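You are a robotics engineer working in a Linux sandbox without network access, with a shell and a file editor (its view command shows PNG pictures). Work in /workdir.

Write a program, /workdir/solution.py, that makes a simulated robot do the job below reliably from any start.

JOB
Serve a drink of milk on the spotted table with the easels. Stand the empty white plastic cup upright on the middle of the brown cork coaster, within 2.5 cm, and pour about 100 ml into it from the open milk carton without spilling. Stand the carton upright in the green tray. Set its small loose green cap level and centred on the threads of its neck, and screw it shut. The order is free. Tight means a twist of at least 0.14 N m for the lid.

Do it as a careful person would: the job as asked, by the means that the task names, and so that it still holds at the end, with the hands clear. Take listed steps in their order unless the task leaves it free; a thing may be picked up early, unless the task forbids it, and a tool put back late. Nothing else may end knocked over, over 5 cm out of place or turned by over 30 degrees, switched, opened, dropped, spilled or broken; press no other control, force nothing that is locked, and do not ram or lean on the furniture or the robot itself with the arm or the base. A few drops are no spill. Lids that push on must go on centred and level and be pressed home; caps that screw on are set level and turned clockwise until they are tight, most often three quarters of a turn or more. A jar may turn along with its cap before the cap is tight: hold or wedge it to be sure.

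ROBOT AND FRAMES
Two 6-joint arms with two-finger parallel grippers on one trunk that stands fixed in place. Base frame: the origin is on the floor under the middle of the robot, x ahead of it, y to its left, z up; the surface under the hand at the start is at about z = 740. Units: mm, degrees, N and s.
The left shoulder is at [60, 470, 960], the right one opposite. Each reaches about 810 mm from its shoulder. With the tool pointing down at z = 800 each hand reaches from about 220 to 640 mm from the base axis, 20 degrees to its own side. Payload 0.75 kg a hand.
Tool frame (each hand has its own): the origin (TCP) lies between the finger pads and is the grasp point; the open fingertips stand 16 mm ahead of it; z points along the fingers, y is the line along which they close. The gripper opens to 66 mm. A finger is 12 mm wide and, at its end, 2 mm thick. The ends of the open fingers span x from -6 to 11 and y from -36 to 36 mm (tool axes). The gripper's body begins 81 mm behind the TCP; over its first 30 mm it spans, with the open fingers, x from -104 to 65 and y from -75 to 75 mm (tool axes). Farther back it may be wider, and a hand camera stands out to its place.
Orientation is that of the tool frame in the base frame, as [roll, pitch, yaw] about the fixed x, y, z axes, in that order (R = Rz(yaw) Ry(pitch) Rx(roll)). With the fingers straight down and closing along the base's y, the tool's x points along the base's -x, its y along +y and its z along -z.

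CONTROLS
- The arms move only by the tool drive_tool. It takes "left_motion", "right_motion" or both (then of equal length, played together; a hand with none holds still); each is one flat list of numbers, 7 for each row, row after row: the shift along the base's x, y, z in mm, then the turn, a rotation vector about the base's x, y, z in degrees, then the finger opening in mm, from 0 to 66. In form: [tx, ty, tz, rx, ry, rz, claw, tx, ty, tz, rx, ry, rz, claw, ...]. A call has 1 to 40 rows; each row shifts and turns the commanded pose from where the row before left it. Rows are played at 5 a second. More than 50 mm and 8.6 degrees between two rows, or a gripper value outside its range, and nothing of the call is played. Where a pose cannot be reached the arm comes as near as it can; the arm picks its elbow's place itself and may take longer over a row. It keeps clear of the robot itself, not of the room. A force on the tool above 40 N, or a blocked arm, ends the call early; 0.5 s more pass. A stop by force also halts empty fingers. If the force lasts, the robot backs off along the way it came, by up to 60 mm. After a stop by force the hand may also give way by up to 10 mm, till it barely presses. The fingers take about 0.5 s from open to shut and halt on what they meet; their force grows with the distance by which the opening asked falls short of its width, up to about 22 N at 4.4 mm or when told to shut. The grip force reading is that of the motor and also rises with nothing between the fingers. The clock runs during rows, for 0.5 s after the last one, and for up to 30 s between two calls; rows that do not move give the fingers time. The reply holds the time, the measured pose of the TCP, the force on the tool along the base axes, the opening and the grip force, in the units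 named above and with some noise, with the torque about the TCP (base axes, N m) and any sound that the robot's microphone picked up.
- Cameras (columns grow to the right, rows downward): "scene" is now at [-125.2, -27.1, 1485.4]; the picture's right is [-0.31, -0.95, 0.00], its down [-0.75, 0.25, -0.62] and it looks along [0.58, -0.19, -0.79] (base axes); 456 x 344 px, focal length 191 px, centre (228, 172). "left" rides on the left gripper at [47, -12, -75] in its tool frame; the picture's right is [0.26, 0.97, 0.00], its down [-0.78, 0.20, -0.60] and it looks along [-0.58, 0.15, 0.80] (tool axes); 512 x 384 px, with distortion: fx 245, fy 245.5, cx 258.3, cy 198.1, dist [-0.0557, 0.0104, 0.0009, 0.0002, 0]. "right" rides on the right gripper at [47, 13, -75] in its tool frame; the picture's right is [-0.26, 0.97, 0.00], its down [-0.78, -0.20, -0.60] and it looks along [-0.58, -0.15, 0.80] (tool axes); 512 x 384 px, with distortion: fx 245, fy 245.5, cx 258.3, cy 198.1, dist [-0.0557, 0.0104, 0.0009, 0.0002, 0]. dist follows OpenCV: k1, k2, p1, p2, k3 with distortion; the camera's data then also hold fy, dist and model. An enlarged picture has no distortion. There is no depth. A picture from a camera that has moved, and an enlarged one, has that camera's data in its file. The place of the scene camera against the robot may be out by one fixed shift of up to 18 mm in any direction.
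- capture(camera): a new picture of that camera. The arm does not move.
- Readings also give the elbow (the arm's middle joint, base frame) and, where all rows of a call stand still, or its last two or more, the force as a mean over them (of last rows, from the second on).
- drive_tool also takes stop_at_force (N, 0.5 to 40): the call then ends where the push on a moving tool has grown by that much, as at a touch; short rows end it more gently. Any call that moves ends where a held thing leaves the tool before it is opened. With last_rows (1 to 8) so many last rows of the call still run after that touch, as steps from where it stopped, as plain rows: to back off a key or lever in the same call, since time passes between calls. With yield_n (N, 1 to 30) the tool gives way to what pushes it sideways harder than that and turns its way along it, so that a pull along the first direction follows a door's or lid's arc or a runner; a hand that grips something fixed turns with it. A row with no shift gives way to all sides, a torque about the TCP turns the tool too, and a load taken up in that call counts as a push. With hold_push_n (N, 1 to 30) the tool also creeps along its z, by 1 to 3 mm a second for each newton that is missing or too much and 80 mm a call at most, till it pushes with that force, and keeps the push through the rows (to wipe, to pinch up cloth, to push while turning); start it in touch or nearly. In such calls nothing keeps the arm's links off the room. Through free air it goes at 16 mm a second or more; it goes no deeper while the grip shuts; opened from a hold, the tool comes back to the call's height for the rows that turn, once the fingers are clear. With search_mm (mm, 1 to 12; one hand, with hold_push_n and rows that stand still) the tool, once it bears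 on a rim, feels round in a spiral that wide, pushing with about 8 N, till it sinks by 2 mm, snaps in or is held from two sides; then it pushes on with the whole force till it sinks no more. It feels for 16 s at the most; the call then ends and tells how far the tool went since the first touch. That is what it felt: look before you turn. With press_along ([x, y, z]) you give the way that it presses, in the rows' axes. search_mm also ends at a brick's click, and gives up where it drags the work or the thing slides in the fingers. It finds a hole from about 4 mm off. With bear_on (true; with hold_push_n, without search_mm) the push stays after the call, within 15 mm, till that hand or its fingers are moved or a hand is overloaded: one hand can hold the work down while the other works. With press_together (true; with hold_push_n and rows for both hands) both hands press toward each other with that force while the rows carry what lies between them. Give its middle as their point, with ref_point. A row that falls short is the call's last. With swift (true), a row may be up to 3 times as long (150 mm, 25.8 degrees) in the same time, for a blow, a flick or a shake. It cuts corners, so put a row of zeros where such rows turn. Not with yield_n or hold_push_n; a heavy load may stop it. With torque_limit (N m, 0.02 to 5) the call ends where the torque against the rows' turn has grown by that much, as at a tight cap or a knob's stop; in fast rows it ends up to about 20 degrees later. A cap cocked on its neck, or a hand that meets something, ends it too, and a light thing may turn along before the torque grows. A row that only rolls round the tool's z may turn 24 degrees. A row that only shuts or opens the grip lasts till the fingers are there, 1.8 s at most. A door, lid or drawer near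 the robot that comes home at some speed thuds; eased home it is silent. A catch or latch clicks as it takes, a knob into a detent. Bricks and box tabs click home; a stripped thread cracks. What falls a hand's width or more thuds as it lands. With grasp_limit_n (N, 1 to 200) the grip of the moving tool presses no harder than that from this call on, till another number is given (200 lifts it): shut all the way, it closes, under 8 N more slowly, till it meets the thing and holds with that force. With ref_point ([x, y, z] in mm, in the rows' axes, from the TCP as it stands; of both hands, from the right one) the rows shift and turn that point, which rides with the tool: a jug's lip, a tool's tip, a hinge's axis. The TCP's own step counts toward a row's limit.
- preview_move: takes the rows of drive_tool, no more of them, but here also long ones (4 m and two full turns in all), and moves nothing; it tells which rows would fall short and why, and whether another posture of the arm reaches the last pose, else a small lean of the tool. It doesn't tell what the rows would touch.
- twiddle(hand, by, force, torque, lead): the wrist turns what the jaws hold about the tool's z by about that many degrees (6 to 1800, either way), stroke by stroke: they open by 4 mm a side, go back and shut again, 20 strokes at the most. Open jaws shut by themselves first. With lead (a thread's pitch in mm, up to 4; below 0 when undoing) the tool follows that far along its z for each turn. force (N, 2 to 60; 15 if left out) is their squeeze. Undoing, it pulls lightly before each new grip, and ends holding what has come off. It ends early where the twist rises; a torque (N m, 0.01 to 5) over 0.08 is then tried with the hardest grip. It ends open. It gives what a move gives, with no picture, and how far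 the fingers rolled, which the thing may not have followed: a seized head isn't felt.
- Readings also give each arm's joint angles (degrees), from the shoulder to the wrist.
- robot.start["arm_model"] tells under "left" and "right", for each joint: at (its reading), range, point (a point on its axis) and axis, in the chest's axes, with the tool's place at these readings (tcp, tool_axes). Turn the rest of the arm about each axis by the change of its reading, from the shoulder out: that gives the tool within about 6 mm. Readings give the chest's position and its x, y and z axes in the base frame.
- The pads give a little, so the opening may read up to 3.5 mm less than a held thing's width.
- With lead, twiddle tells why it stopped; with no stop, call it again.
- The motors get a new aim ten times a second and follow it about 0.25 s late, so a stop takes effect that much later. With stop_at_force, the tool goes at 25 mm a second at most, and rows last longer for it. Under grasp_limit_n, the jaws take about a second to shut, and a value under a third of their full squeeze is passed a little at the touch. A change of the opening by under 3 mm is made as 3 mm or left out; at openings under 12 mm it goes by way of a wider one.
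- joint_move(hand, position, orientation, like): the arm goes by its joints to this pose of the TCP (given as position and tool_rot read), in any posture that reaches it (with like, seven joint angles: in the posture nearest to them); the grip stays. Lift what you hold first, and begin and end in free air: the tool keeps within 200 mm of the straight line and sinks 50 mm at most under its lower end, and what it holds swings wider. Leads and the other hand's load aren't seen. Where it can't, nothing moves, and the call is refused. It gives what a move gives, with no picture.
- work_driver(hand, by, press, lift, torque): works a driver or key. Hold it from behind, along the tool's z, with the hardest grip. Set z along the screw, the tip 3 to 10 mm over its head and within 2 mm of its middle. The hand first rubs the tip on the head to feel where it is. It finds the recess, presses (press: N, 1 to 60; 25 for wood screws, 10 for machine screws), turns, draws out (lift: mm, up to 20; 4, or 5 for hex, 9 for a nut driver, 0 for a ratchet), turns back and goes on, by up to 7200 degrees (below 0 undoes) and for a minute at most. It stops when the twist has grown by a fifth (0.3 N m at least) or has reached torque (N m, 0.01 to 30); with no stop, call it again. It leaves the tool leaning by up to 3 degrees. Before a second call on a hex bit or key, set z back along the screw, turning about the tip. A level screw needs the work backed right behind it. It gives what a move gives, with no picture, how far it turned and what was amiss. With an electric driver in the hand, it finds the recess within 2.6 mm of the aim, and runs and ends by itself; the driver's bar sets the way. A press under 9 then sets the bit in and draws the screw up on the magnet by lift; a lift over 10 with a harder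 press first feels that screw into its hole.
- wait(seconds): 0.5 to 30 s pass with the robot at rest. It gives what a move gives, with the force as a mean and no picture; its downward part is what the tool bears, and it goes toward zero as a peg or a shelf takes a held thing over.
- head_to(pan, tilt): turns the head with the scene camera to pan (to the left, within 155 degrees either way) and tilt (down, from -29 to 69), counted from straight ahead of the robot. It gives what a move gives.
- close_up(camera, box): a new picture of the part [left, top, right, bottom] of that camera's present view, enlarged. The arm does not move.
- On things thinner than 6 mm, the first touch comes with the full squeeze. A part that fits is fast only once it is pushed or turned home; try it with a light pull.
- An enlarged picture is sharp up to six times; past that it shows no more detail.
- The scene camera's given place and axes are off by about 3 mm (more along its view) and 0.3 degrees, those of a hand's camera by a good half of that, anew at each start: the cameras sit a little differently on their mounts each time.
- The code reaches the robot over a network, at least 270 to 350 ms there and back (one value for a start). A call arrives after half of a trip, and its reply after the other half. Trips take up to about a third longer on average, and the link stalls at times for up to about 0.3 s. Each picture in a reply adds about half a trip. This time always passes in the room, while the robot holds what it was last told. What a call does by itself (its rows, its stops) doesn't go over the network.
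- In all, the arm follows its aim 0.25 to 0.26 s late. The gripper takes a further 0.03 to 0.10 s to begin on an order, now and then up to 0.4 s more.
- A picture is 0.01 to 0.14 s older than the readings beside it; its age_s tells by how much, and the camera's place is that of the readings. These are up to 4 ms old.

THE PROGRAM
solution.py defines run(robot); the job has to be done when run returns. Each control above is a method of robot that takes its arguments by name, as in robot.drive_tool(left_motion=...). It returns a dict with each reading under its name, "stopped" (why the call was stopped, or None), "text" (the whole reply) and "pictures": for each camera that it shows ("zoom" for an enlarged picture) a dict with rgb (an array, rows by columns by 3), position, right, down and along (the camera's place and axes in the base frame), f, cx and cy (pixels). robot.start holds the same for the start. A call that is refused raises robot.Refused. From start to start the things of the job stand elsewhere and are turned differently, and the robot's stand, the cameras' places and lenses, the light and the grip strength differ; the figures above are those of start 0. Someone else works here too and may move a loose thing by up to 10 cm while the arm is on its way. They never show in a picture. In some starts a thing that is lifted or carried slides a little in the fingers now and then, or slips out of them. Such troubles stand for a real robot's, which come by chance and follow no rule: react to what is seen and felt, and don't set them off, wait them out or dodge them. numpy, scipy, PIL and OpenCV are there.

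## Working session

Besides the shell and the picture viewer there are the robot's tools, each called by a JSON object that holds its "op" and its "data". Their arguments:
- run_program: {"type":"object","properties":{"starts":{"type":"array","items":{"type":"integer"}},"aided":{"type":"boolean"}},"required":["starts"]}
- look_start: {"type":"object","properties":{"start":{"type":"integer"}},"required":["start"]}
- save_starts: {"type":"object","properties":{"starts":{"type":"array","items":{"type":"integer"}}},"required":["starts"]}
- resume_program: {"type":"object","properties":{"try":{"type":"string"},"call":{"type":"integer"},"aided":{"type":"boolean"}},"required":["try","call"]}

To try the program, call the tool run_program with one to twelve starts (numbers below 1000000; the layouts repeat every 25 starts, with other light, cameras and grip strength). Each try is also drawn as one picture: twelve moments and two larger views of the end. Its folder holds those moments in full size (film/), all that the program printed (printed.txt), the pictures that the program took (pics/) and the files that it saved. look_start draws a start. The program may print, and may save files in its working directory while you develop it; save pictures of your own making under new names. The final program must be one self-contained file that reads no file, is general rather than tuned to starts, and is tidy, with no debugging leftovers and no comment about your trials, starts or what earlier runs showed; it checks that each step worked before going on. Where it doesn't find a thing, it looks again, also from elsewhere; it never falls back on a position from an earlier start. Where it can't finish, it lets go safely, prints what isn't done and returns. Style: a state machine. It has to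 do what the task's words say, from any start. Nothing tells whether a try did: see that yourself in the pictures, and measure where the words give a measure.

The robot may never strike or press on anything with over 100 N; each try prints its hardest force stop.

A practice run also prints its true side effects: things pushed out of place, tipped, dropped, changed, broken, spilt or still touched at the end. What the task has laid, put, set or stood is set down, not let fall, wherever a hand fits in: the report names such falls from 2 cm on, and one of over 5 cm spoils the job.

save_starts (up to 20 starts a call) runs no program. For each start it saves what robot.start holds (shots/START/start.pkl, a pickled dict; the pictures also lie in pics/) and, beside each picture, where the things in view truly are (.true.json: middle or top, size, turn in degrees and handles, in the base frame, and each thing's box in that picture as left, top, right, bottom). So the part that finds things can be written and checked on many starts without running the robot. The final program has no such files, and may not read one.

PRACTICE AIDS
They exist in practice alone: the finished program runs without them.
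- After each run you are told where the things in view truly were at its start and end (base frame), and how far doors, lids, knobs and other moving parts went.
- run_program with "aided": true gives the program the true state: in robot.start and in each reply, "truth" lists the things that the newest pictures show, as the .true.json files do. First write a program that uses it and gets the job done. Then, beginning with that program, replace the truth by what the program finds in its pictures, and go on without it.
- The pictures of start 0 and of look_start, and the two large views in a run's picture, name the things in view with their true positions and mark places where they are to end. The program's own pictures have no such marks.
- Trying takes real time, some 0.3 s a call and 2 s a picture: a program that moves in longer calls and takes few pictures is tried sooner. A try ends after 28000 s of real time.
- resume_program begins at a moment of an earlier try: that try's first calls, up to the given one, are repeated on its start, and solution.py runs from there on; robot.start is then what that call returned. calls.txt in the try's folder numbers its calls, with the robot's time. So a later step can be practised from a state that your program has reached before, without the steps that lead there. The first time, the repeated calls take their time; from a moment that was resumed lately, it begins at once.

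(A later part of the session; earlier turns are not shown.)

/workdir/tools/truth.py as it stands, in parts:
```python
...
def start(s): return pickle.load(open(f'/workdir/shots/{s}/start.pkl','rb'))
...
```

View /workdir/view/sc0.png

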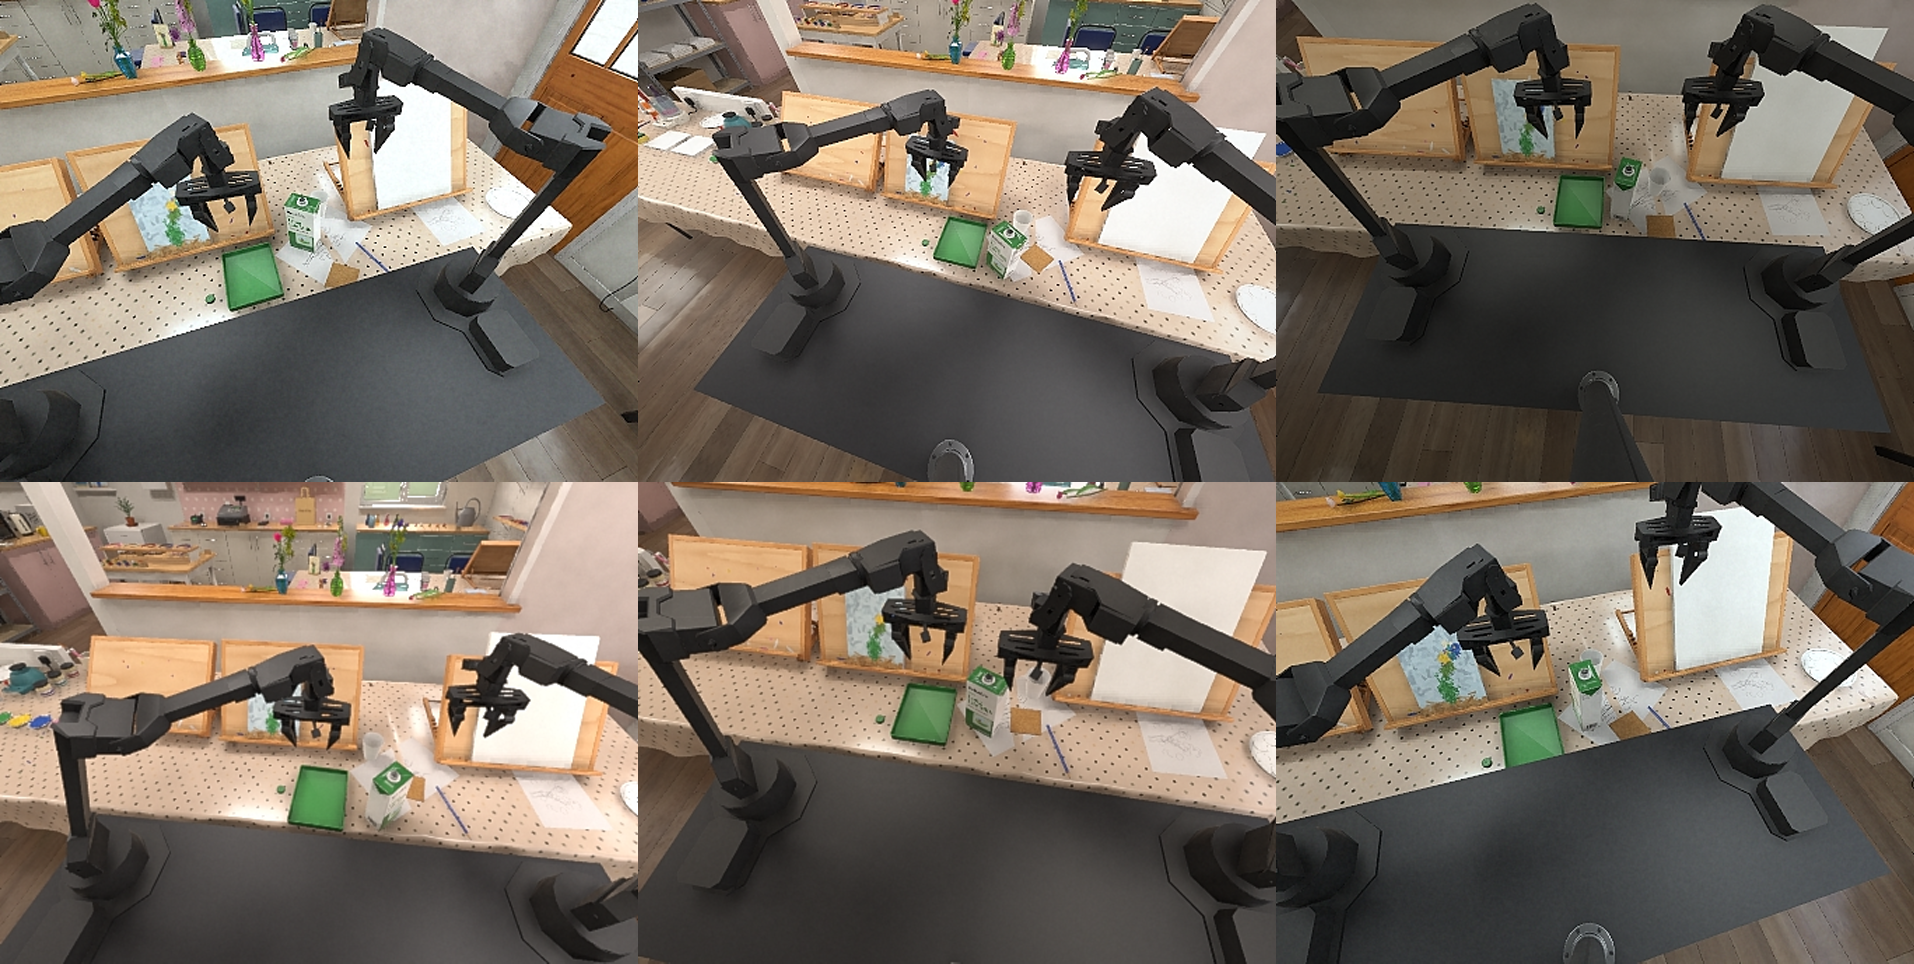

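View /workdir/view/sc12.png

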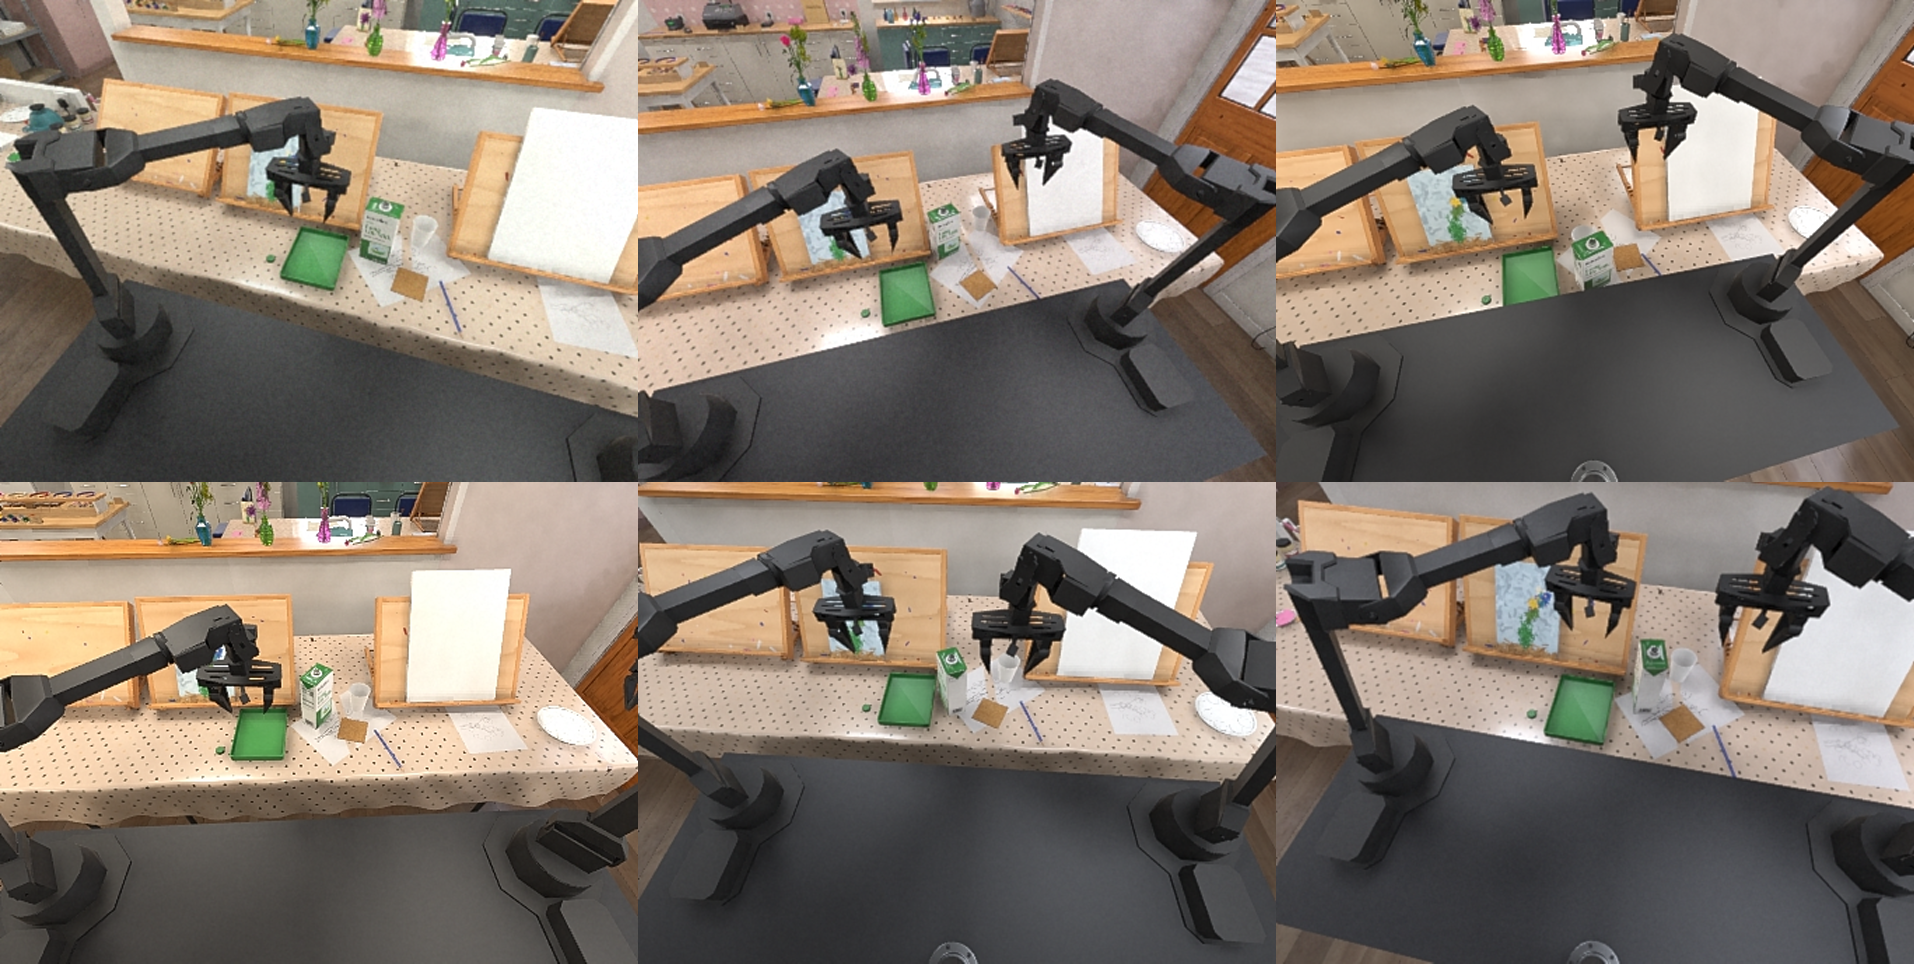

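```bash
cd /workdir; cat > solution.py <<'E'
import numpy as np, pickle
def proj(p, X):
    d=np.array(X,float)-p['position']
    z=d@p['along']
    return p['cx']+p['f']*(d@p['right'])/z, p['cy']+p['f']*(d@p['down'])/z
def run(robot):
    s=robot.start
    print(s.keys())
    print([m for m in dir(robot) if not m.startswith('_')])
    T={t['name']:t for t in s['truth']}
    p=s['pictures']['scene']
    log=[]
    for n in ['long life milk carton','plastic cup','cork coaster back','lid','finished work tray']:
        if n not in T: continue
        u,v=proj(p,T[n]['centre'])
        r=robot.close_up(camera='scene',box=[int(u-38),int(v-29),int(u+38),int(v+29)])
        print(n,r['text'],{k:(v if k!='rgb' else v.shape) for k,v in r['pictures']['zoom'].items()}, r.keys())
        log.append(r)
    r=robot.close_up(camera='right',box=[330,40,470,200]);log.append(r)
    print({k:(v if k!='rgb' else v.shape) for k,v in r['pictures']['zoom'].items()})
    r=robot.capture(camera='right');log.append(r)
    print(r['text'])
    r=robot.drive_tool(right_motion=[0,0,10,0,0,0,66]);log.append(r)
    print(r['text'], r.keys(), r['pictures'].keys())
    r=robot.preview_move(right_motion=[0,0,-300,0,0,0,66, 0,0,0,0,-90,0,66]);log.append(r)
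    print(r['text'])
    r=robot.head_to(pan=0,tilt=45);log.append(r)
    print(r['text'], r['pictures'].keys())
    r=robot.wait(seconds=1);log.append(r)
    print(r['text'], r['pictures'].keys())
    pickle.dump(log,open('log.pkl','wb'))
E
```

```text
(no output)
```

{"op": "run_program", "data": {"starts": [0], "aided": true}}

```text
start 0: the program ran to its end; ended at 8 s after 11 calls; force stops 0; side effects: none; picture: runs/003_start0/film.png
truly, at the start (base frame, mm): plastic cup middle [535.0, -242.0, 782.0], turned 17.0 degrees; cork coaster back middle [247.0, -226.0, 742.0], turned 144.0 degrees; long life milk carton middle [414.0, -154.0, 842.0], turned 52.0 degrees; finished tray top [340.0, 40.0, 744.0], turned -90.0 degrees; finished work tray middle [340.0, 40.0, 752.0], turned -90.0 degrees; lid middle [300.0, 170.0, 745.0], turned -180.0 degrees; near table easel board middle [573.0, 178.0, 909.0], turned to 56.2 degrees (shut 20.0, open 80.0); flower painting middle [539.0, 228.0, 885.0], turned -90.0 degrees; coloured pencil middle [278.0, -349.0, 744.0], turned -160.0 degrees; pencil sketch middle [405.0, -225.0, 740.0], its own corners [[396.0, -43.0, 740.0], [231.0, -173.0, 740.0], [414.0, -407.0, 741.0], [579.0, -277.0, 740.0]], 100% lying open; blank canvas middle [554.0, -582.0, 952.0], turned -90.0 degrees; far table easel board middle [543.0, -572.0, 909.0], turned to 56.2 degrees (shut 20.0, open 80.0)
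truly, at the end (base frame, mm): plastic cup middle [535.0, -242.0, 782.0], turned 17.0 degrees; cork coaster back middle [247.0, -226.0, 742.0], turned 144.0 degrees; long life milk carton middle [414.0, -154.0, 842.0], turned 52.0 degrees; finished tray top [340.0, 40.0, 744.0], turned -90.0 degrees; finished work tray middle [340.0, 40.0, 752.0], turned -90.0 degrees; lid middle [300.0, 170.0, 745.0], turned -180.0 degrees; near table easel board middle [573.0, 178.0, 909.0], turned to 56.2 degrees (shut 20.0, open 80.0); flower painting middle [539.0, 228.0, 885.0], turned -90.0 degrees; coloured pencil middle [278.0, -349.0, 744.0], turned -160.0 degrees; pencil sketch middle [405.0, -225.0, 740.0], its own corners [[396.0, -43.0, 740.0], [231.0, -173.0, 740.0], [414.0, -407.0, 741.0], [579.0, -277.0, 740.0]], 100% lying open; blank canvas middle [554.0, -582.0, 952.0], turned -90.0 degrees; far table easel board middle [543.0, -572.0, 909.0], turned to 56.2 degrees (shut 20.0, open 80.0)
truly, parts that move: near table easel board turns from 20 (shut) to 80 (open) degrees: 56.2 at the start, 56.2 to 56.2 on the way, 56.2 at the end; far table easel board turns from 20 (shut) to 80 (open) degrees: 56.2 at the start, 56.2 to 56.2 on the way, 56.2 at the end
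ngles: [31.6, -0.9, 0.0, 79.3, 0.1, 102.2, 31.5]
right_elbow: [107.0, -441.0, 1260.9]
right joints allow a turn about the tool's z of: [140.0, -200.0]
chest position: [0.0, -0.1, 960.0]
chest axes: [[1.0, 0.0, 0.0], [0.0, 1.0, 0.0], [0.0, 0.0, 1.0]]
head pan, tilt: [-18.3, 52.0] dict_keys(['stopped', 'text', 't', 'left_position', 'left_tool_rot', 'left_ft_force', 'left_ft_torque', 'left_opening', 'left_grip_force', 'left_joint angles', 'left_elbow', 'right_position', 'right_tool_rot', 'right_ft_force', 'right_ft_torque', 'right_opening', 'right_grip_force', 'right_joint angles', 'right_elbow', "right joints allow a turn about the tool's z of", 'chest position', 'chest axes', 'head pan, tilt', 'truth', 'pictures']) dict_keys([])
right hand would fall short: row 2 (row 2: joint 6 at its end (1 is at the shoulder); short by 2.0 mm and 21.0 degrees; no clear posture reaches the last pose from here; it does with the tool turned by [0.0, 11.0, -11.0] degrees about the base axes)
t: 6.0
left_position: [288.2, 27.6, 1047.3]
left_tool_rot: [179.2, -0.4, 179.9]
left_ft_force: [1.0, -1.9, 0.1]
left_ft_torque: [0.03, 0.0, -0.02]
left_opening: 65.9
left_grip_force: 0.0
left_joint angles: [62.7, 31.5, 0.0, 46.6, 0.1, 102.9, 62.6]
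left_elbow: [155.1, 285.8, 1185.0]
right_position: [355.2, -288.0, 1122.1]
right_tool_rot: [-179.8, -0.5, -179.9]
right_ft_force: [-8.9, -5.3, -10.1]
right_ft_torque: [0.08, -0.31, -0.03]
right_opening: 65.9
right_grip_force: 0.1
right_joint angles: [31.6, -0.9, 0.0, 79.1, 0.1, 102.3, 31.5]
right_elbow: [107.0, -441.0, 1260.9]
chest position: [0.0, -0.1, 960.0]
chest axes: [[1.0, 0.0, 0.0], [0.0, 1.0, 0.0], [0.0, 0.0, 1.0]]
head pan, tilt: [0.0, 45.0] dict_keys([])
t: 7.9
left_position: [288.2, 27.5, 1047.3]
left_tool_rot: [179.2, -0.4, 179.9]
left_ft_force: [1.0, -0.7, 0.9]
left_mean force: [0.73, -1.3, 0.67]
left_ft_torque: [0.06, 0.01, -0.03]
left_opening: 65.9
left_grip_force: 0.0
left_joint angles: [62.7, 31.5, 0.0, 46.6, 0.1, 102.9, 62.6]
left_elbow: [155.1, 285.8, 1185.0]
right_position: [355.3, -287.9, 1122.5]
right_tool_rot: [-179.9, -0.4, -179.9]
right_ft_force: [-7.4, -4.2, -7.8]
right_mean force: [-7.77, -4.52, -8.19]
right_ft_torque: [0.05, -0.29, -0.01]
right_opening: 65.9
right_grip_force: 0.0
right_joint angles: [31.6, -0.9, 0.0, 79.1, 0.1, 102.3, 31.5]
right_elbow: [107.0, -441.0, 1260.9]
chest position: [0.0, -0.1, 960.0]
chest axes: [[1.0, 0.0, 0.0], [0.0, 1.0, 0.0], [0.0, 0.0, 1.0]]
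head pan, tilt: [0.0, 45.0] dict_keys([])
```

```bash
cd /workdir; ls -R runs/003_start0; head -c 2500 runs/003_start0/printed.txt; cat runs/003_start0/calls.txt; cat runs/003_start0/pics/001*.json
```

```text
runs/003_start0:
calls.txt
film
film.png
log.pkl
pics
printed.txt
solution.py

runs/003_start0/film:
00_0s.png
01_0s.png
02_0s.png
03_6s.png
04_6s.png
05_6s.png
06_6s.png
07_6s.png
08_6s.png
09_8s.png
10_8s.png
11_8s.png

runs/003_start0/pics:
000_left.json
000_left.png
000_right.json
000_right.png
000_scene.json
000_scene.png
001_zoom.json
001_zoom.png
002_zoom.json
002_zoom.png
003_zoom.json
003_zoom.png
004_zoom.json
004_zoom.png
005_zoom.json
005_zoom.png
006_zoom.json
006_zoom.png
007_right.json
007_right.png
dict_keys(['stopped', 'text', 't', 'left_position', 'left_tool_rot', 'left_ft_force', 'left_ft_torque', 'left_opening', 'left_grip_force', 'left_joint angles', 'left_elbow', 'right_position', 'right_tool_rot', 'right_ft_force', 'right_ft_torque', 'right_opening', 'right_grip_force', 'right_joint angles', 'right_elbow', 'chest position', 'chest axes', 'head pan, tilt', 'truth', 'pictures', 'arm_model'])
['Refused', 'start']
long life milk carton 5.93 times; it has an f, cx and cy of its own {'position': array([-125.2,  -27.1, 1485.4]), 'right': array([-0.3145, -0.9493,  0.    ]), 'down': array([-0.7476,  0.2477, -0.6163]), 'along': array([ 0.585 , -0.1938, -0.7875]), 'f': 1132.0, 'cx': 299.2, 'cy': 225.4, 'age_s': 0.022, 'rgb': (344, 456, 3)} dict_keys(['stopped', 'text', '5.93 times; it has an f, cx and cy of its own', 'truth', 'pictures'])
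plastic cup 5.93 times; it has an f, cx and cy of its own {'position': array([-125.2,  -27.1, 1485.4]), 'right': array([-0.3145, -0.9493,  0.    ]), 'down': array([-0.7476,  0.2477, -0.6163]), 'along': array([ 0.585 , -0.1938, -0.7875]), 'f': 1132.0, 'cx': 233.9, 'cy': 308.4, 'age_s': 0.036, 'rgb': (344, 456, 3)} dict_keys(['stopped', 'text', '5.93 times; it has an f, cx and cy of its own', 'truth', 'pictures'])
cork coaster back 5.93 times; it has an f, cx and cy of its own {'position': array([-125.2,  -27.1, 1485.4]), 'right': array([-0.3145, -0.9493,  0.    ]), 'down': array([-0.7476,  0.2477, -0.6163]), 'along': array([ 0.585 , -0.1938, -0.7875]), 'f': 1132.0, 'cx': 133.1, 'cy': 0.0, 'age_s': 0.05, 'rgb': (344, 456, 3)} dict_keys(['stopped', 'text', '5.93 times; it has an f, cx and cy of its own', 'truth', 'pictures'])
lid 5.93 times; it has an f, cx and cy of its own {'position': array([-125.2,  -27.1, 1485.4]), 'right': array([-0.3145, -0.9493,  0.    ]), 'down': array([-0.7476,  0.2477, -0.6163]), 'along': array([ 0.585 , -0.1938, -0.7875]), 'f': 1132.0, 'cx': 690.6, 'cy': -94.9, 'age_s': 0.044, 'rgb': (344, 456, 3)} dict_keys(['stopped', 'text', '5.93 times; it has an f, cx and cy of its own', 'truth', 'pictures'])
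finished work tray 5.93 times; it has an f, cx and cy of its own {'position': array([-125.2,  -27.1, 1485.4]), 'right': array([-0.3145, -0.9493,  0.    ]), 'down': array([-0.7476,  0.2477, -0.6163]), 'along': array([ 0.585 , -0.1938, -0.7875]), 'f': 1132.0, 'cx': 512.7, 'cy': 11.9, 'age_s': 0.044, 'rgb': (344, 456, 3)} dict_keys(['stopped', 'text', '5.93 times; it has an f, cx and cy of its own', 'tru1 0.2 s close_up
2 0.7 s close_up
3 1.2 s close_up
4 1.6 s close_up
5 2.1 s close_up
6 2.6 s close_up
7 3.0 s capture
8 4.2 s drive_tool
9 4.5 s preview_move
10 6.0 s head_to
11 7.9 s wait
{"position": [-125.2, -27.1, 1485.4], "right": [-0.3145, -0.9493, 0.0], "down": [-0.7476, 0.2477, -0.6163], "along": [0.585, -0.1938, -0.7875], "f": 1132.0, "cx": 299.2, "cy": 225.4, "age_s": 0.022}
```

```bash
cd /workdir; cat > tools/mont.py <<'E'
import sys,cv2,numpy as np
# mont.py out cols scale files...
out,cols,sc=sys.argv[1],int(sys.argv[2]),float(sys.argv[3])
ims=[]
for f in sys.argv[4:]:
    im=cv2.imread(f)
    im=cv2.resize(im,None,fx=sc,fy=sc,interpolation=cv2.INTER_CUBIC if sc>1 else cv2.INTER_AREA)
    cv2.putText(im,'/'.join(f.split('/')[-3:]).replace('pics/','').replace('.png','')[-28:],(3,12),0,0.4,(0,0,255),1)
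    ims.append(im)
h=max(i.shape[0] for i in ims);w=max(i.shape[1] for i in ims)
rows=(len(ims)+cols-1)//cols
M=np.zeros((rows*h,cols*w,3),np.uint8)
for k,i in enumerate(ims):
    M[k//cols*h:k//cols*h+i.shape[0],k%cols*w:k%cols*w+i.shape[1]]=i
cv2.imwrite(out,M)
E
python3 tools/mont.py view/a.png 3 1.2 runs/003_start0/pics/00[1-6]_zoom.png
```

```text
(no output)
```

View /workdir/view/a.png

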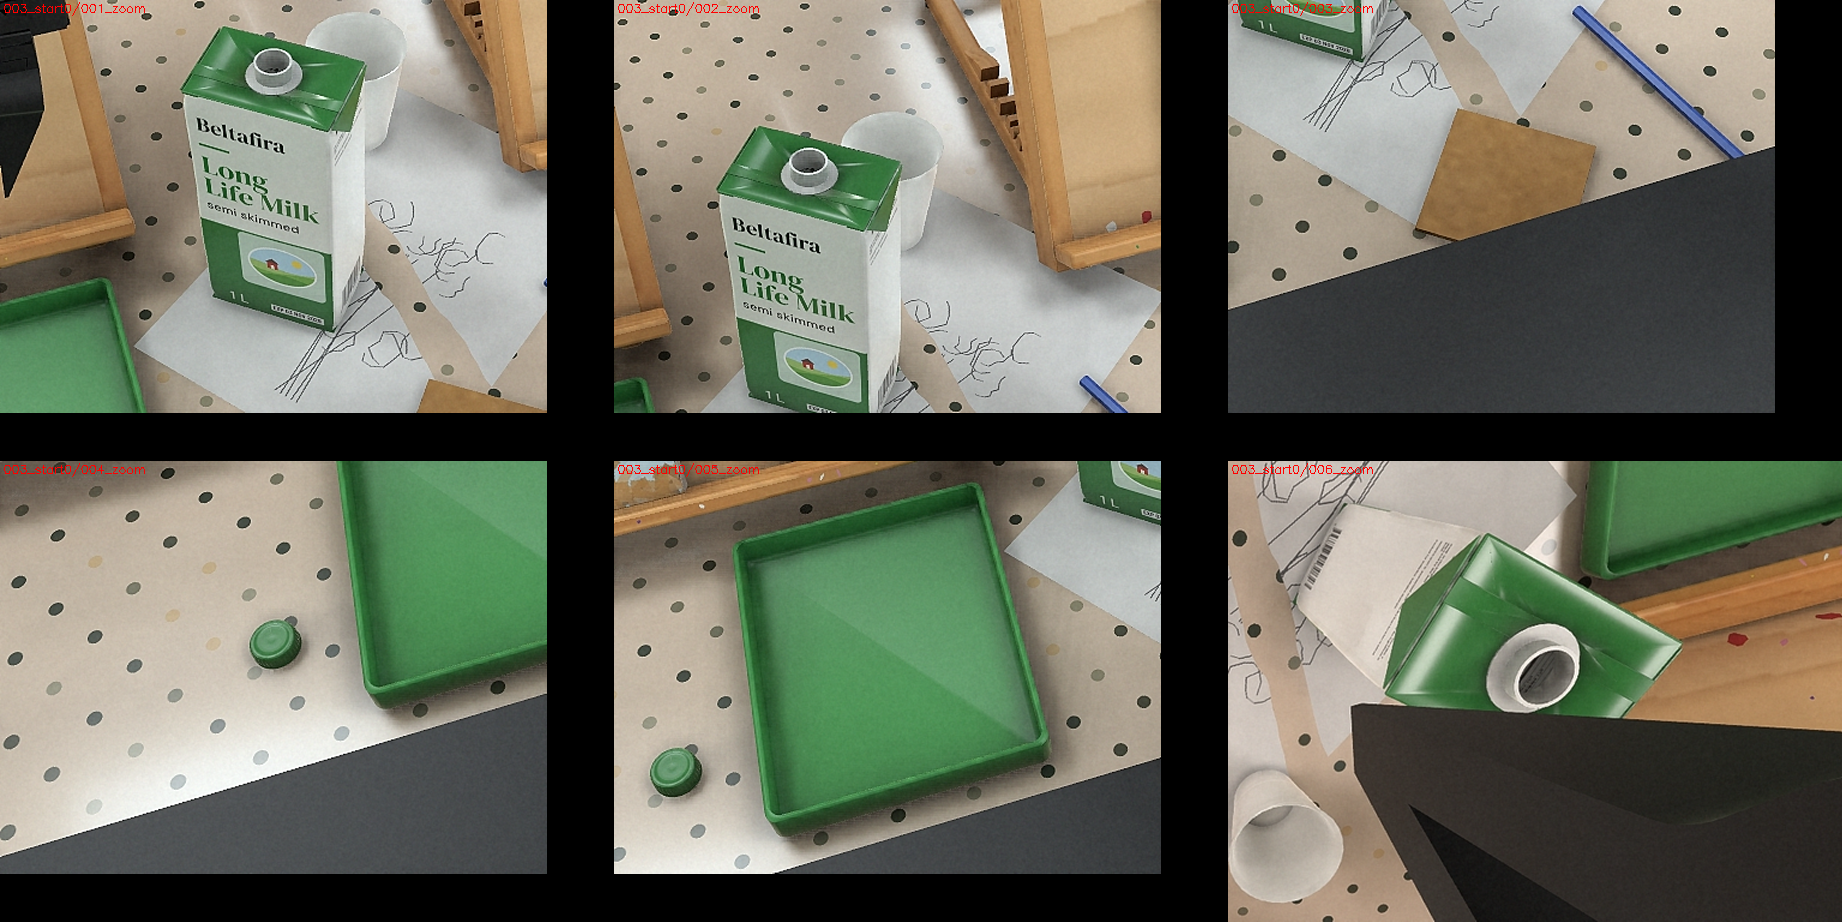

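```bash
cd /workdir; mkdir -p src exp; cat > exp/base.py <<'E'
import numpy as np, pickle, cv2, time
from scipy.spatial.transform import Rotation as Rot
np.set_printoptions(precision=1,suppress=True,linewidth=200)
def rv(v): return Rot.from_rotvec(np.radians(v)).as_matrix()
def torv(R): return np.degrees(Rot.from_matrix(R).as_rotvec())
def eul(e): return Rot.from_euler('xyz',e,degrees=True).as_matrix()
def proj(p, X):
    d=np.array(X,float)-p['position']
    z=d@p['along']
    return np.stack([p['cx']+p['f']*(d@p['right'])/z, p['cy']+p['f']*(d@p['down'])/z],-1)
DOWN=np.diag([-1.,1,-1])
def toolR(head,pitch,roll=0):
    # heading of the tool, pitch below horizontal (90: down), roll about z
    return rv([0,0,head])@rv([0,pitch-90,0])@DOWN@rv([0,0,roll])
class B:
    def __init__(s,robot):
        s.r=robot; s.last=robot.start; s.log=[('start',robot.start)]
        s.cmd={h:s.pose(h) for h in('left','right')}
        s.open={h:66. for h in('left','right')}
        s.scene=robot.start['pictures'].get('scene')
        s.n=0
    def pose(s,h): return np.array(s.last[h+'_position']),eul(s.last[h+'_tool_rot'])
    def call(s,name,tag='',**k):
        r=getattr(s.r,name)(**k); s.n+=1
        if 'left_position' in r: s.last=r
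        s.log.append((name,tag,k,r,s.last if 'left_position' not in r else None) if name!='close_up' else (name,tag,k,r,{a:b for a,b in s.last.items() if a!='pictures'}))
        if r.get('stopped'): print('   STOP',s.n,r['stopped'])
        return r
    def move(s,h,p=None,R=None,o=None,step=25,astep=6,hold=0,quiet=False,**k):
        p0,R0=s.cmd[h]
        p=p0 if p is None else np.array(p,float); R=R0 if R is None else R
        if o is not None: s.open[h]=o
        w=torv(R@R0.T); d=p-p0
        n=max(1,int(np.ceil(max(np.linalg.norm(d)/step,np.linalg.norm(w)/astep))))
        rows=[list(d/n)+list(w/n)+[s.open[h]]]*n+[[0]*6+[s.open[h]]]*hold
        for i in range(0,len(rows),40):
            r=s.call('drive_tool',**{h+'_motion':[float(x) for x in np.ravel(rows[i:i+40])]},**k)
            if r['stopped']: break
        s.cmd[h]=(p,R)
        if not quiet: s.show(h)
        return r
    def show(s,h):
        p,R=s.cmd[h]; pm,Rm=s.pose(h); r=s.last
        print(s.n,'t',r['t'],h,'cmd',p,'err',pm-p,torv(Rm@R.T),'q',r[h+'_joint angles'],'F',r[h+'_ft_force'],'M',r[h+'_ft_torque'],'o',r[h+'_opening'],r[h+'_grip_force'])
    def zoom(s,X,half=38,tag=''):
        u,v=proj(s.scene,X)
        return s.call('close_up',tag=tag,camera='scene',box=[int(u-half),int(v-half*.76),int(u+half),int(v+half*.76)])
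    def cap(s,c,tag=''):
        r=s.call('capture',tag=tag,camera=c)
        if c=='scene': s.scene=r['pictures']['scene']
        return r
    def save(s): pickle.dump(s.log,open('log.pkl','wb'))
E
cat > exp/e1.py <<'E'
def run(robot):
    b=B(robot)
    try:
        T={t['name']:t for t in robot.start['truth']}
        b.call('head_to',pan=-10,tilt=50); b.cap('scene')
        # arms aside
        b.move('left',[200,300,1150],DOWN)
        b.move('right',[150,-250,1150],DOWN)
        b.move('right',[300,-700,1250],DOWN)
        b.cap('scene')
        for X in [(250,350,740),(250,100,740),(350,-150,740),(300,-400,740),(550,300,850),(550,0,850),(600,-200,740),(550,-450,850)]:
            b.zoom(X,50,'survey')
        b.move('right',[300,-300,1250],DOWN)
        b.move('right',[250,-150,1100],DOWN)
        for R,o in [(DOWN,66),(toolR(0,90,90),66),(toolR(0,90,-90),20),(toolR(60,20,0),66),(toolR(60,20,90),66)]:
            b.move('right',R=R,o=o); b.cap('right')
            p,Rm=b.pose('right')
            b.zoom(p-Rm[:,2]*70,60,'grip')
        b.move('right',R=DOWN)
        for i in range(6): b.move('right',b.cmd['right'][0]+[1,0,0])
        for i in range(6): b.move('right',b.cmd['right'][0]+[-1,0,0])
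        for i in range(6): b.move('right',b.cmd['right'][0]+[0,0,1])
        for i in range(6): b.move('right',b.cmd['right'][0]+[0,0,-1])
        for i in range(4): b.move('right',b.cmd['right'][0]+[0,2,0])
        for i in range(4): b.move('right',b.cmd['right'][0]+[0,-2,0])
        for i in range(3): b.move('right')
    finally: b.save()
E
cat exp/base.py exp/e1.py > solution.py
```

```text
(no output)
```

{"op": "run_program", "data": {"starts": [12], "aided": true}}

```text
start 12: the program ran to its end; ended at 87 s after 67 calls; force stops 0; side effects: none; picture: runs/004_start12/film.png
truly, at the start (base frame, mm): plastic cup middle [596.0, -101.0, 782.0], turned -69.0 degrees; cork coaster back middle [428.0, -88.0, 742.0], turned -8.0 degrees; long life milk carton middle [508.0, 23.0, 842.0], turned -98.0 degrees; finished tray top [440.0, 190.0, 744.0], turned -90.0 degrees; finished work tray middle [440.0, 190.0, 752.0], turned -90.0 degrees; lid middle [400.0, 320.0, 745.0], turned 180.0 degrees; paint palette middle [450.0, -800.0, 745.0], turned -168.0 degrees; pencil sketch middle [465.0, -535.0, 740.0], its own corners [[565.0, -435.0, 740.0], [355.0, -446.0, 740.0], [365.0, -636.0, 740.0], [575.0, -625.0, 740.0]], 100% lying open; near table easel board middle [673.0, 328.0, 909.0], turned to 56.2 degrees (shut 20.0, open 80.0); flower painting middle [640.0, 378.0, 885.0], turned -90.0 degrees; blank canvas middle [653.0, -432.0, 952.0], turned -90.0 degrees; far table easel board middle [643.0, -422.0, 909.0], turned to 56.2 degrees (shut 20.0, open 80.0); pencil sketch middle [505.0, -75.0, 740.0], its own corners [[496.0, 106.0, 740.0], [331.0, -23.0, 740.0], [514.0, -257.0, 741.0], [679.0, -128.0, 740.0]], 100% lying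 open
truly, at the end (base frame, mm): plastic cup middle [596.0, -101.0, 782.0], turned -69.0 degrees; cork coaster back middle [428.0, -88.0, 742.0], turned -8.0 degrees; long life milk carton middle [508.0, 23.0, 842.0], turned -98.0 degrees; finished tray top [440.0, 190.0, 744.0], turned -90.0 degrees; coloured pencil middle [378.0, -199.0, 744.0], turned -160.0 degrees; pencil sketch middle [505.0, -75.0, 740.0], its own corners [[496.0, 106.0, 740.0], [331.0, -23.0, 740.0], [514.0, -257.0, 741.0], [679.0, -128.0, 740.0]], 100% lying open
truly, parts that move: near table easel board turns from 20 (shut) to 80 (open) degrees: 56.2 at the start, 56.2 to 56.2 on the way, 56.2 at the end; far table easel board turns from 20 (shut) to 80 (open) degrees: 56.2 at the start, 56.2 to 56.2 on the way, 56.2 at the end
] o 65.5 0.0
54 t 73.9 right cmd [ 250. -150. 1102.] err [-15.1 -16.5 -13.1] [-1.5 -0.8 -0. ] q [60.9, -0.9, 0.0, 85.6, -1.4, 96.2, 60.7] F [0.5, -1.3, 2.4] M [-0.36, 0.22, 0.02] o 65.5 0.0
55 t 74.9 right cmd [ 250. -150. 1101.] err [-14.8 -15.8 -12.2] [-1.3 -0.9 -0. ] q [60.9, -0.9, 0.0, 85.6, -1.4, 96.0, 60.7] F [3.4, 6.8, 7.3] M [-0.4, 0.24, 0.03] o 65.5 0.2
56 t 75.9 right cmd [ 250. -150. 1100.] err [-14.6 -15.3 -11.4] [-1.2 -1.  -0. ] q [60.9, -0.9, 0.0, 85.7, -1.4, 95.8, 60.7] F [4.2, 4.7, 7.3] M [-0.34, 0.23, 0.02] o 65.5 0.1
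57 t 76.9 right cmd [ 250. -148. 1100.] err [-14.6 -17.3 -11.7] [-1.2 -1.  -0. ] q [60.9, -0.9, 0.0, 85.7, -1.4, 95.8, 60.7] F [0.2, -1.7, 1.5] M [-0.3, 0.22, 0.07] o 65.5 0.1
58 t 77.9 right cmd [ 250. -146. 1100.] err [-15.7 -18.3 -12.4] [-1.3 -0.9 -0. ] q [61.1, -0.8, 0.0, 85.7, -1.4, 95.8, 61.0] F [-5.2, -11.2, -7.9] M [-0.01, 0.03, 0.04] o 65.5 0.1
59 t 78.9 right cmd [ 250. -144. 1100.] err [-15.5 -18.5 -12.9] [-1.3 -0.9 -0. ] q [61.2, -0.4, 0.0, 85.4, -1.4, 95.8, 61.1] F [-6.3, -13.6, -9.9] M [0.18, -0.08, 0.06] o 65.5 0.1
60 t 79.9 right cmd [ 250. -142. 1100.] err [-15.4 -18.7 -13. ] [-1.3 -0.9 -0. ] q [61.4, -0.1, 0.0, 85.1, -1.4, 95.8, 61.2] F [-5.9, -14.8, -10.9] M [0.28, -0.11, 0.03] o 65.5 0.0
61 t 80.9 right cmd [ 250. -144. 1100.] err [-15.5 -16.3 -13.1] [-1.3 -0.9 -0. ] q [61.4, -0.1, 0.0, 85.0, -1.4, 95.8, 61.3] F [0.2, -0.8, 0.8] M [0.04, 0.05, -0.01] o 65.5 0.0
62 t 82.0 right cmd [ 250. -146. 1100.] err [-15.5 -14.3 -13.2] [-1.3 -0.9 -0. ] q [61.4, 0.0, 0.0, 85.0, -1.4, 95.8, 61.3] F [4.9, 8.4, 7.5] M [-0.14, 0.09, -0.05] o 65.5 0.1
63 t 82.9 right cmd [ 250. -148. 1100.] err [-15.4 -13.6 -15.4] [-1.7 -0.7 -0. ] q [61.3, -0.1, 0.0, 85.4, -1.4, 95.8, 61.1] F [5.7, 11.3, 8.4] M [-0.23, 0.21, -0.04] o 65.5 0.1
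64 t 83.9 right cmd [ 250. -150. 1100.] err [-15.1 -13.  -16.8] [-1.9 -0.6 -0. ] q [61.2, -0.1, 0.0, 85.7, -1.4, 95.8, 61.0] F [5.0, 13.1, 8.8] M [-0.28, 0.21, -0.02] o 65.5 0.2
65 t 85.0 right cmd [ 250. -150. 1100.] err [-15.1 -13.1 -16.9] [-2.  -0.6 -0. ] q [61.1, -0.1, 0.0, 85.8, -1.4, 95.8, 61.0] F [5.3, 13.1, 9.0] M [-0.33, 0.22, -0.05] o 65.5 0.0
66 t 86.0 right cmd [ 250. -150. 1100.] err [-15.1 -13.3 -17.1] [-2.  -0.6 -0. ] q [61.1, -0.1, 0.0, 85.8, -1.4, 95.8, 61.0] F [5.3, 11.3, 7.5] M [-0.29, 0.2, -0.08] o 65.5 0.0
67 t 87.0 right cmd [ 250. -150. 1100.] err [-15.1 -13.4 -17.2] [-2.  -0.6 -0. ] q [61.1, -0.1, 0.0, 85.8, -1.4, 95.8, 61.0] F [5.6, 10.9, 6.3] M [-0.26, 0.19, -0.01] o 65.5 0.0
```

```bash
cd /workdir; head -38 runs/004_start12/printed.txt | cut -c1-210; ls runs/004_start12/pics | grep png | tr '\n' ' '; python3 tools/mont.py view/a.png 4 1 $(ls runs/004_start12/pics/*zoom.png | head -8);  python3 tools/mont.py view/b.png 4 1 $(ls runs/004_start12/pics/*zoom.png | tail -5) $(ls runs/004_start12/pics/*right.png | head -4 | tail -3)
```

```text
3 t 4.5 left cmd [ 200.  300. 1150.] err [ 3.4 -3.5  0.8] [ 0.1 -0.1  0.1] q [50.5, -22.7, 0.0, 95.0, -0.1, 107.7, 50.5] F [6.7, -8.1, 7.8] M [-0.22, -0.29, 0.03] o 65.9 0.0
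4 t 9.3 right cmd [ 150. -250. 1150.] err [-0.4 -3.3  2.8] [-1.2 -0.3 -0. ] q [68.2, -20.2, 0.0, 92.7, -0.7, 108.5, 67.9] F [-2.7, -9.3, -12.7] M [0.4, -0.08, 0.05] o 65.9 0.1
5 t 13.9 right cmd [ 300. -700. 1250.] err [-15.1  44.3 -10.4] [-0.4 -0.7  0.3] q [-39.6, -2.4, 0.0, 56.2, 0.1, 125.5, -39.9] F [-10.7, 11.0, -20.9] M [-0.3, -0.26, -0.07] o 65.9 0.0
15 t 21.6 right cmd [ 300. -300. 1250.] err [-14.  -16.9 -10.5] [-1.  -0.7  0.2] q [34.9, -5.8, 0.0, 60.2, -1.4, 125.6, 33.9] F [-10.1, -8.3, -20.0] M [0.15, -0.34, -0.03] o 65.9 0.0
16 t 24.1 right cmd [ 250. -150. 1100.] err [-13.7 -19.5  -7. ] [-0.8 -1.1  0.1] q [60.3, -1.7, 0.0, 85.8, -1.3, 96.1, 60.0] F [2.0, 2.2, 8.2] M [-0.37, 0.14, 0.03] o 65.9 0.0
17 t 25.2 right cmd [ 250. -150. 1100.] err [-14.3 -18.7  -8.3] [-0.9 -1.   0.2] q [60.5, -1.6, 0.0, 85.9, -1.3, 96.0, 60.2] F [2.2, -0.3, 5.7] M [-0.34, 0.14, 0.04] o 65.9 0.0
20 t 29.8 right cmd [ 250. -150. 1100.] err [-16.8 -17.7 -13.5] [-2.1  1.2  0.7] q [60.2, -0.3, 0.0, 85.4, 0.0, 97.3, 149.5] F [-7.1, -10.5, -8.3] M [-0.07, -0.01, -0.03] o 65.9 0.0
23 t 37.6 right cmd [ 250. -150. 1100.] err [-14.4 -13.2 -19.2] [-0.3  0.  -0.1] q [60.3, -0.9, 0.0, 87.1, -0.2, 94.1, -29.7] F [4.1, 7.7, 0.1] M [0.34, -0.22, -0.01] o 19.9 0.1
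26 t 42.5 right cmd [ 250. -150. 1100.] err [-12.4 -16.2 -14.9] [-0.1 -0.  -0.8] q [60.3, -34.9, 0.0, 141.6, -16.9, 3.6, 17.1] F [6.6, 10.5, 4.2] M [-0.4, 0.25, -0.15] o 65.5 0.0
29 t 47.3 right cmd [ 250. -150. 1100.] err [-15.  -17.4 -20.2] [-2.4  0.6 -1.2] q [61.6, -34.9, 0.0, 141.2, -24.4, 6.7, 114.7] F [2.4, -1.9, -7.3] M [0.14, -0.03, 0.04] o 65.5 0.0
32 t 51.7 right cmd [ 250. -150. 1100.] err [-15.8 -18.7 -12.8] [-1.  -0.9 -0.4] q [60.7, -1.7, 0.0, 86.9, -1.3, 95.3, 60.9] F [-5.6, -13.5, -9.8] M [0.35, -0.1, -0.01] o 65.5 0.0
33 t 52.7 right cmd [ 251. -150. 1100.] err [-16.5 -18.4 -12.9] [-1.2 -0.9 -0.3] q [60.7, -1.5, 0.0, 86.6, -1.3, 95.5, 60.8] F [-7.2, -13.5, -10.6] M [0.37, -0.1, -0.03] o 65.5 0.0
34 t 53.7 right cmd [ 252. -150. 1100.] err [-17.1 -17.9 -12.7] [-1.2 -0.9 -0.1] q [60.7, -1.4, 0.0, 86.5, -1.4, 95.5, 60.7] F [-7.7, -11.8, -9.8] M [0.35, -0.09, -0.03] o 65.5 0.0
35 t 54.7 right cmd [ 253. -150. 1100.] err [-17.2 -17.3 -13.2] [-1.2 -0.9 -0.1] q [60.6, -1.2, 0.0, 86.3, -1.4, 95.5, 60.5] F [-7.8, -12.8, -11.3] M [0.37, -0.07, -0.01] o 65.5 0.0
36 t 55.7 right cmd [ 254. -150. 1100.] err [-17.3 -17.6 -12.6] [-1.2 -0.9 -0.1] q [60.5, -1.2, 0.0, 86.2, -1.4, 95.6, 60.4] F [-6.9, -12.0, -8.5] M [0.23, -0.03, -0.05] o 65.5 0.0
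37 t 56.7 right cmd [ 255. -150. 1100.] err [-17.2 -17.1 -12.7] [-1.2 -0.9 -0.1] q [60.4, -1.0, 0.0, 86.0, -1.4, 95.6, 60.3] F [-8.7, -12.7, -10.9] M [0.35, -0.09, -0.06] o 65.5 0.2
38 t 57.7 right cmd [ 256. -150. 1100.] err [-17.1 -17.6 -12.7] [-1.2 -0.9 -0.1] q [60.2, -0.9, 0.0, 85.9, -1.4, 95.6, 60.1] F [-7.5, -11.7, -9.8] M [0.29, -0.08, -0.05] o 65.5 0.1
39 t 58.7 right cmd [ 255. -150. 1100.] err [-15.9 -17.5 -12.5] [-1.2 -0.9 -0.1] q [60.2, -0.9, 0.0, 85.9, -1.4, 95.6, 60.1] F [-5.1, -9.1, -6.7] M [0.3, -0.07, -0.01] o 65.5 0.0
40 t 59.7 right cmd [ 254. -150. 1100.] err [-14.9 -17.4 -12.3] [-1.2 -0.9 -0.1] q [60.2, -0.9, 0.0, 85.8, -1.4, 95.6, 60.1] F [-2.4, -5.5, -3.5] M [0.05, 0.04, 0.03] o 65.5 0.1
41 t 60.7 right cmd [ 253. -150. 1100.] err [-14.4 -16.9 -12.2] [-1.2 -1.  -0.1] q [60.3, -0.9, 0.0, 85.8, -1.4, 95.6, 60.2] F [-1.5, -4.2, -0.7] M [0.03, 0.05, 0.04] o 65.5 0.1
42 t 61.7 right cmd [ 252. -150. 1100.] err [-14.7 -16.  -12.1] [-1.2 -1.  -0.1] q [60.5, -0.9, 0.0, 85.8, -1.4, 95.6, 60.4] F [1.2, 1.9, 3.5] M [0.0, 0.11, 0.03] o 65.5 0.1
43 t 62.7 right cmd [ 251. -150. 1100.] err [-14.6 -15.8 -12.4] [-1.2 -0.9 -0.1] q [60.7, -0.9, 0.0, 85.8, -1.4, 95.6, 60.6] F [4.8, 6.6, 7.6] M [-0.12, 0.13, 0.05] o 65.5 0.1
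44 t 63.8 right cmd [ 250. -150. 1100.] err [-13.7 -15.9 -12.7] [-1.2 -0.9 -0.1] q [60.7, -0.9, 0.0, 85.9, -1.4, 95.6, 60.6] F [4.2, 5.3, 5.6] M [-0.08, 0.11, 0.02] o 65.5 0.1
45 t 64.8 right cmd [ 250. -150. 1101.] err [-13.9 -15.9 -13.8] [-1.3 -0.9 -0.1] q [60.7, -0.9, 0.0, 85.9, -1.4, 95.6, 60.6] F [1.9, 3.4, 1.8] M [0.09, -0.03, 0.02] o 65.5 0.0
46 t 65.8 right cmd [ 250. -150. 1102.] err [-14.1 -15.8 -14.9] [-1.3 -0.9 -0. ] q [60.8, -0.9, 0.0, 85.9, -1.4, 95.6, 60.7] F [0.7, -0.4, -0.7] M [0.37, -0.14, 0.04] o 65.5 0.1
47 t 66.8 right cmd [ 250. -150. 1103.] err [-14.7 -16.1 -15.9] [-1.4 -0.8 -0. ] q [60.8, -0.9, 0.0, 85.9, -1.4, 95.8, 60.7] F [-1.4, -3.1, -5.3] M [0.39, -0.17, 0.05] o 65.5 0.0
48 t 67.8 right cmd [ 250. -150. 1104.] err [-15.1 -16.5 -16.7] [-1.5 -0.8 -0. ] q [60.8, -0.9, 0.0, 85.9, -1.4, 96.0, 60.7] F [-1.4, -4.2, -5.9] M [0.4, -0.15, 0.0] o 65.5 0.1
49 t 68.8 right cmd [ 250. -150. 1105.] err [-15.3 -17.1 -17.2] [-1.7 -0.7 -0. ] q [60.8, -0.9, 0.0, 85.8, -1.4, 96.2, 60.7] F [-4.3, -9.0, -10.2] M [0.38, -0.14, 0.07] o 65.5 0.0
50 t 69.8 right cmd [ 250. -150. 1106.] err [-15.4 -17.2 -17.9] [-1.7 -0.7 -0. ] q [60.8, -0.9, 0.0, 85.7, -1.4, 96.3, 60.7] F [-4.9, -8.8, -9.8] M [0.44, -0.14, 0.04] o 65.5 0.0
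51 t 70.8 right cmd [ 250. -150. 1105.] err [-15.4 -17.  -16.4] [-1.7 -0.7 -0. ] q [60.9, -0.9, 0.0, 85.7, -1.4, 96.3, 60.7] F [-1.5, -4.8, -5.3] M [0.19, -0.05, 0.04] o 65.5 0.0
52 t 71.8 right cmd [ 250. -150. 1104.] err [-15.3 -17.  -15.2] [-1.6 -0.7 -0. ] q [60.9, -0.9, 0.0, 85.7, -1.4, 96.3, 60.7] F [-2.4, -2.6, -2.7] M [-0.04, 0.08, -0.03] o 65.5 0.0
53 t 72.9 right cmd [ 250. -150. 1103.] err [-15.3 -16.9 -14.1] [-1.6 -0.7 -0. ] q [60.9, -0.9, 0.0, 85.6, -1.4, 96.3, 60.7] F [-1.3, -3.3, -2.0] M [-0.25, 0.17, 0.02] o 65.5 0.0
54 t 73.9 right cmd [ 250. -150. 1102.] err [-15.1 -16.5 -13.1] [-1.5 -0.8 -0. ] q [60.9, -0.9, 0.0, 85.6, -1.4, 96.2, 60.7] F [0.5, -1.3, 2.4] M [-0.36, 0.22, 0.02] o 65.5 0.0
55 t 74.9 right cmd [ 250. -150. 1101.] err [-14.8 -15.8 -12.2] [-1.3 -0.9 -0. ] q [60.9, -0.9, 0.0, 85.6, -1.4, 96.0, 60.7] F [3.4, 6.8, 7.3] M [-0.4, 0.24, 0.03] o 65.5 0.2
56 t 75.9 right cmd [ 250. -150. 1100.] err [-14.6 -15.3 -11.4] [-1.2 -1.  -0. ] q [60.9, -0.9, 0.0, 85.7, -1.4, 95.8, 60.7] F [4.2, 4.7, 7.3] M [-0.34, 0.23, 0.02] o 65.5 0.1
57 t 76.9 right cmd [ 250. -148. 1100.] err [-14.6 -17.3 -11.7] [-1.2 -1.  -0. ] q [60.9, -0.9, 0.0, 85.7, -1.4, 95.8, 60.7] F [0.2, -1.7, 1.5] M [-0.3, 0.22, 0.07] o 65.5 0.1
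58 t 77.9 right cmd [ 250. -146. 1100.] err [-15.7 -18.3 -12.4] [-1.3 -0.9 -0. ] q [61.1, -0.8, 0.0, 85.7, -1.4, 95.8, 61.0] F [-5.2, -11.2, -7.9] M [-0.01, 0.03, 0.04] o 65.5 0.1
59 t 78.9 right cmd [ 250. -144. 1100.] err [-15.5 -18.5 -12.9] [-1.3 -0.9 -0. ] q [61.2, -0.4, 0.0, 85.4, -1.4, 95.8, 61.1] F [-6.3, -13.6, -9.9] M [0.18, -0.08, 0.06] o 65.5 0.1
000_left.png 000_right.png 000_scene.png 002_scene.png 007_scene.png 008_zoom.png 009_zoom.png 010_zoom.png 011_zoom.png 012_zoom.png 013_zoom.png 014_zoom.png 015_zoom.png 020_right.png 021_zoom.png 024_right.png 025_zoom.png 028_right.png 029_zoom.png 031_right.png 033_zoom.png 035_right.png 036_zoom.png 
```

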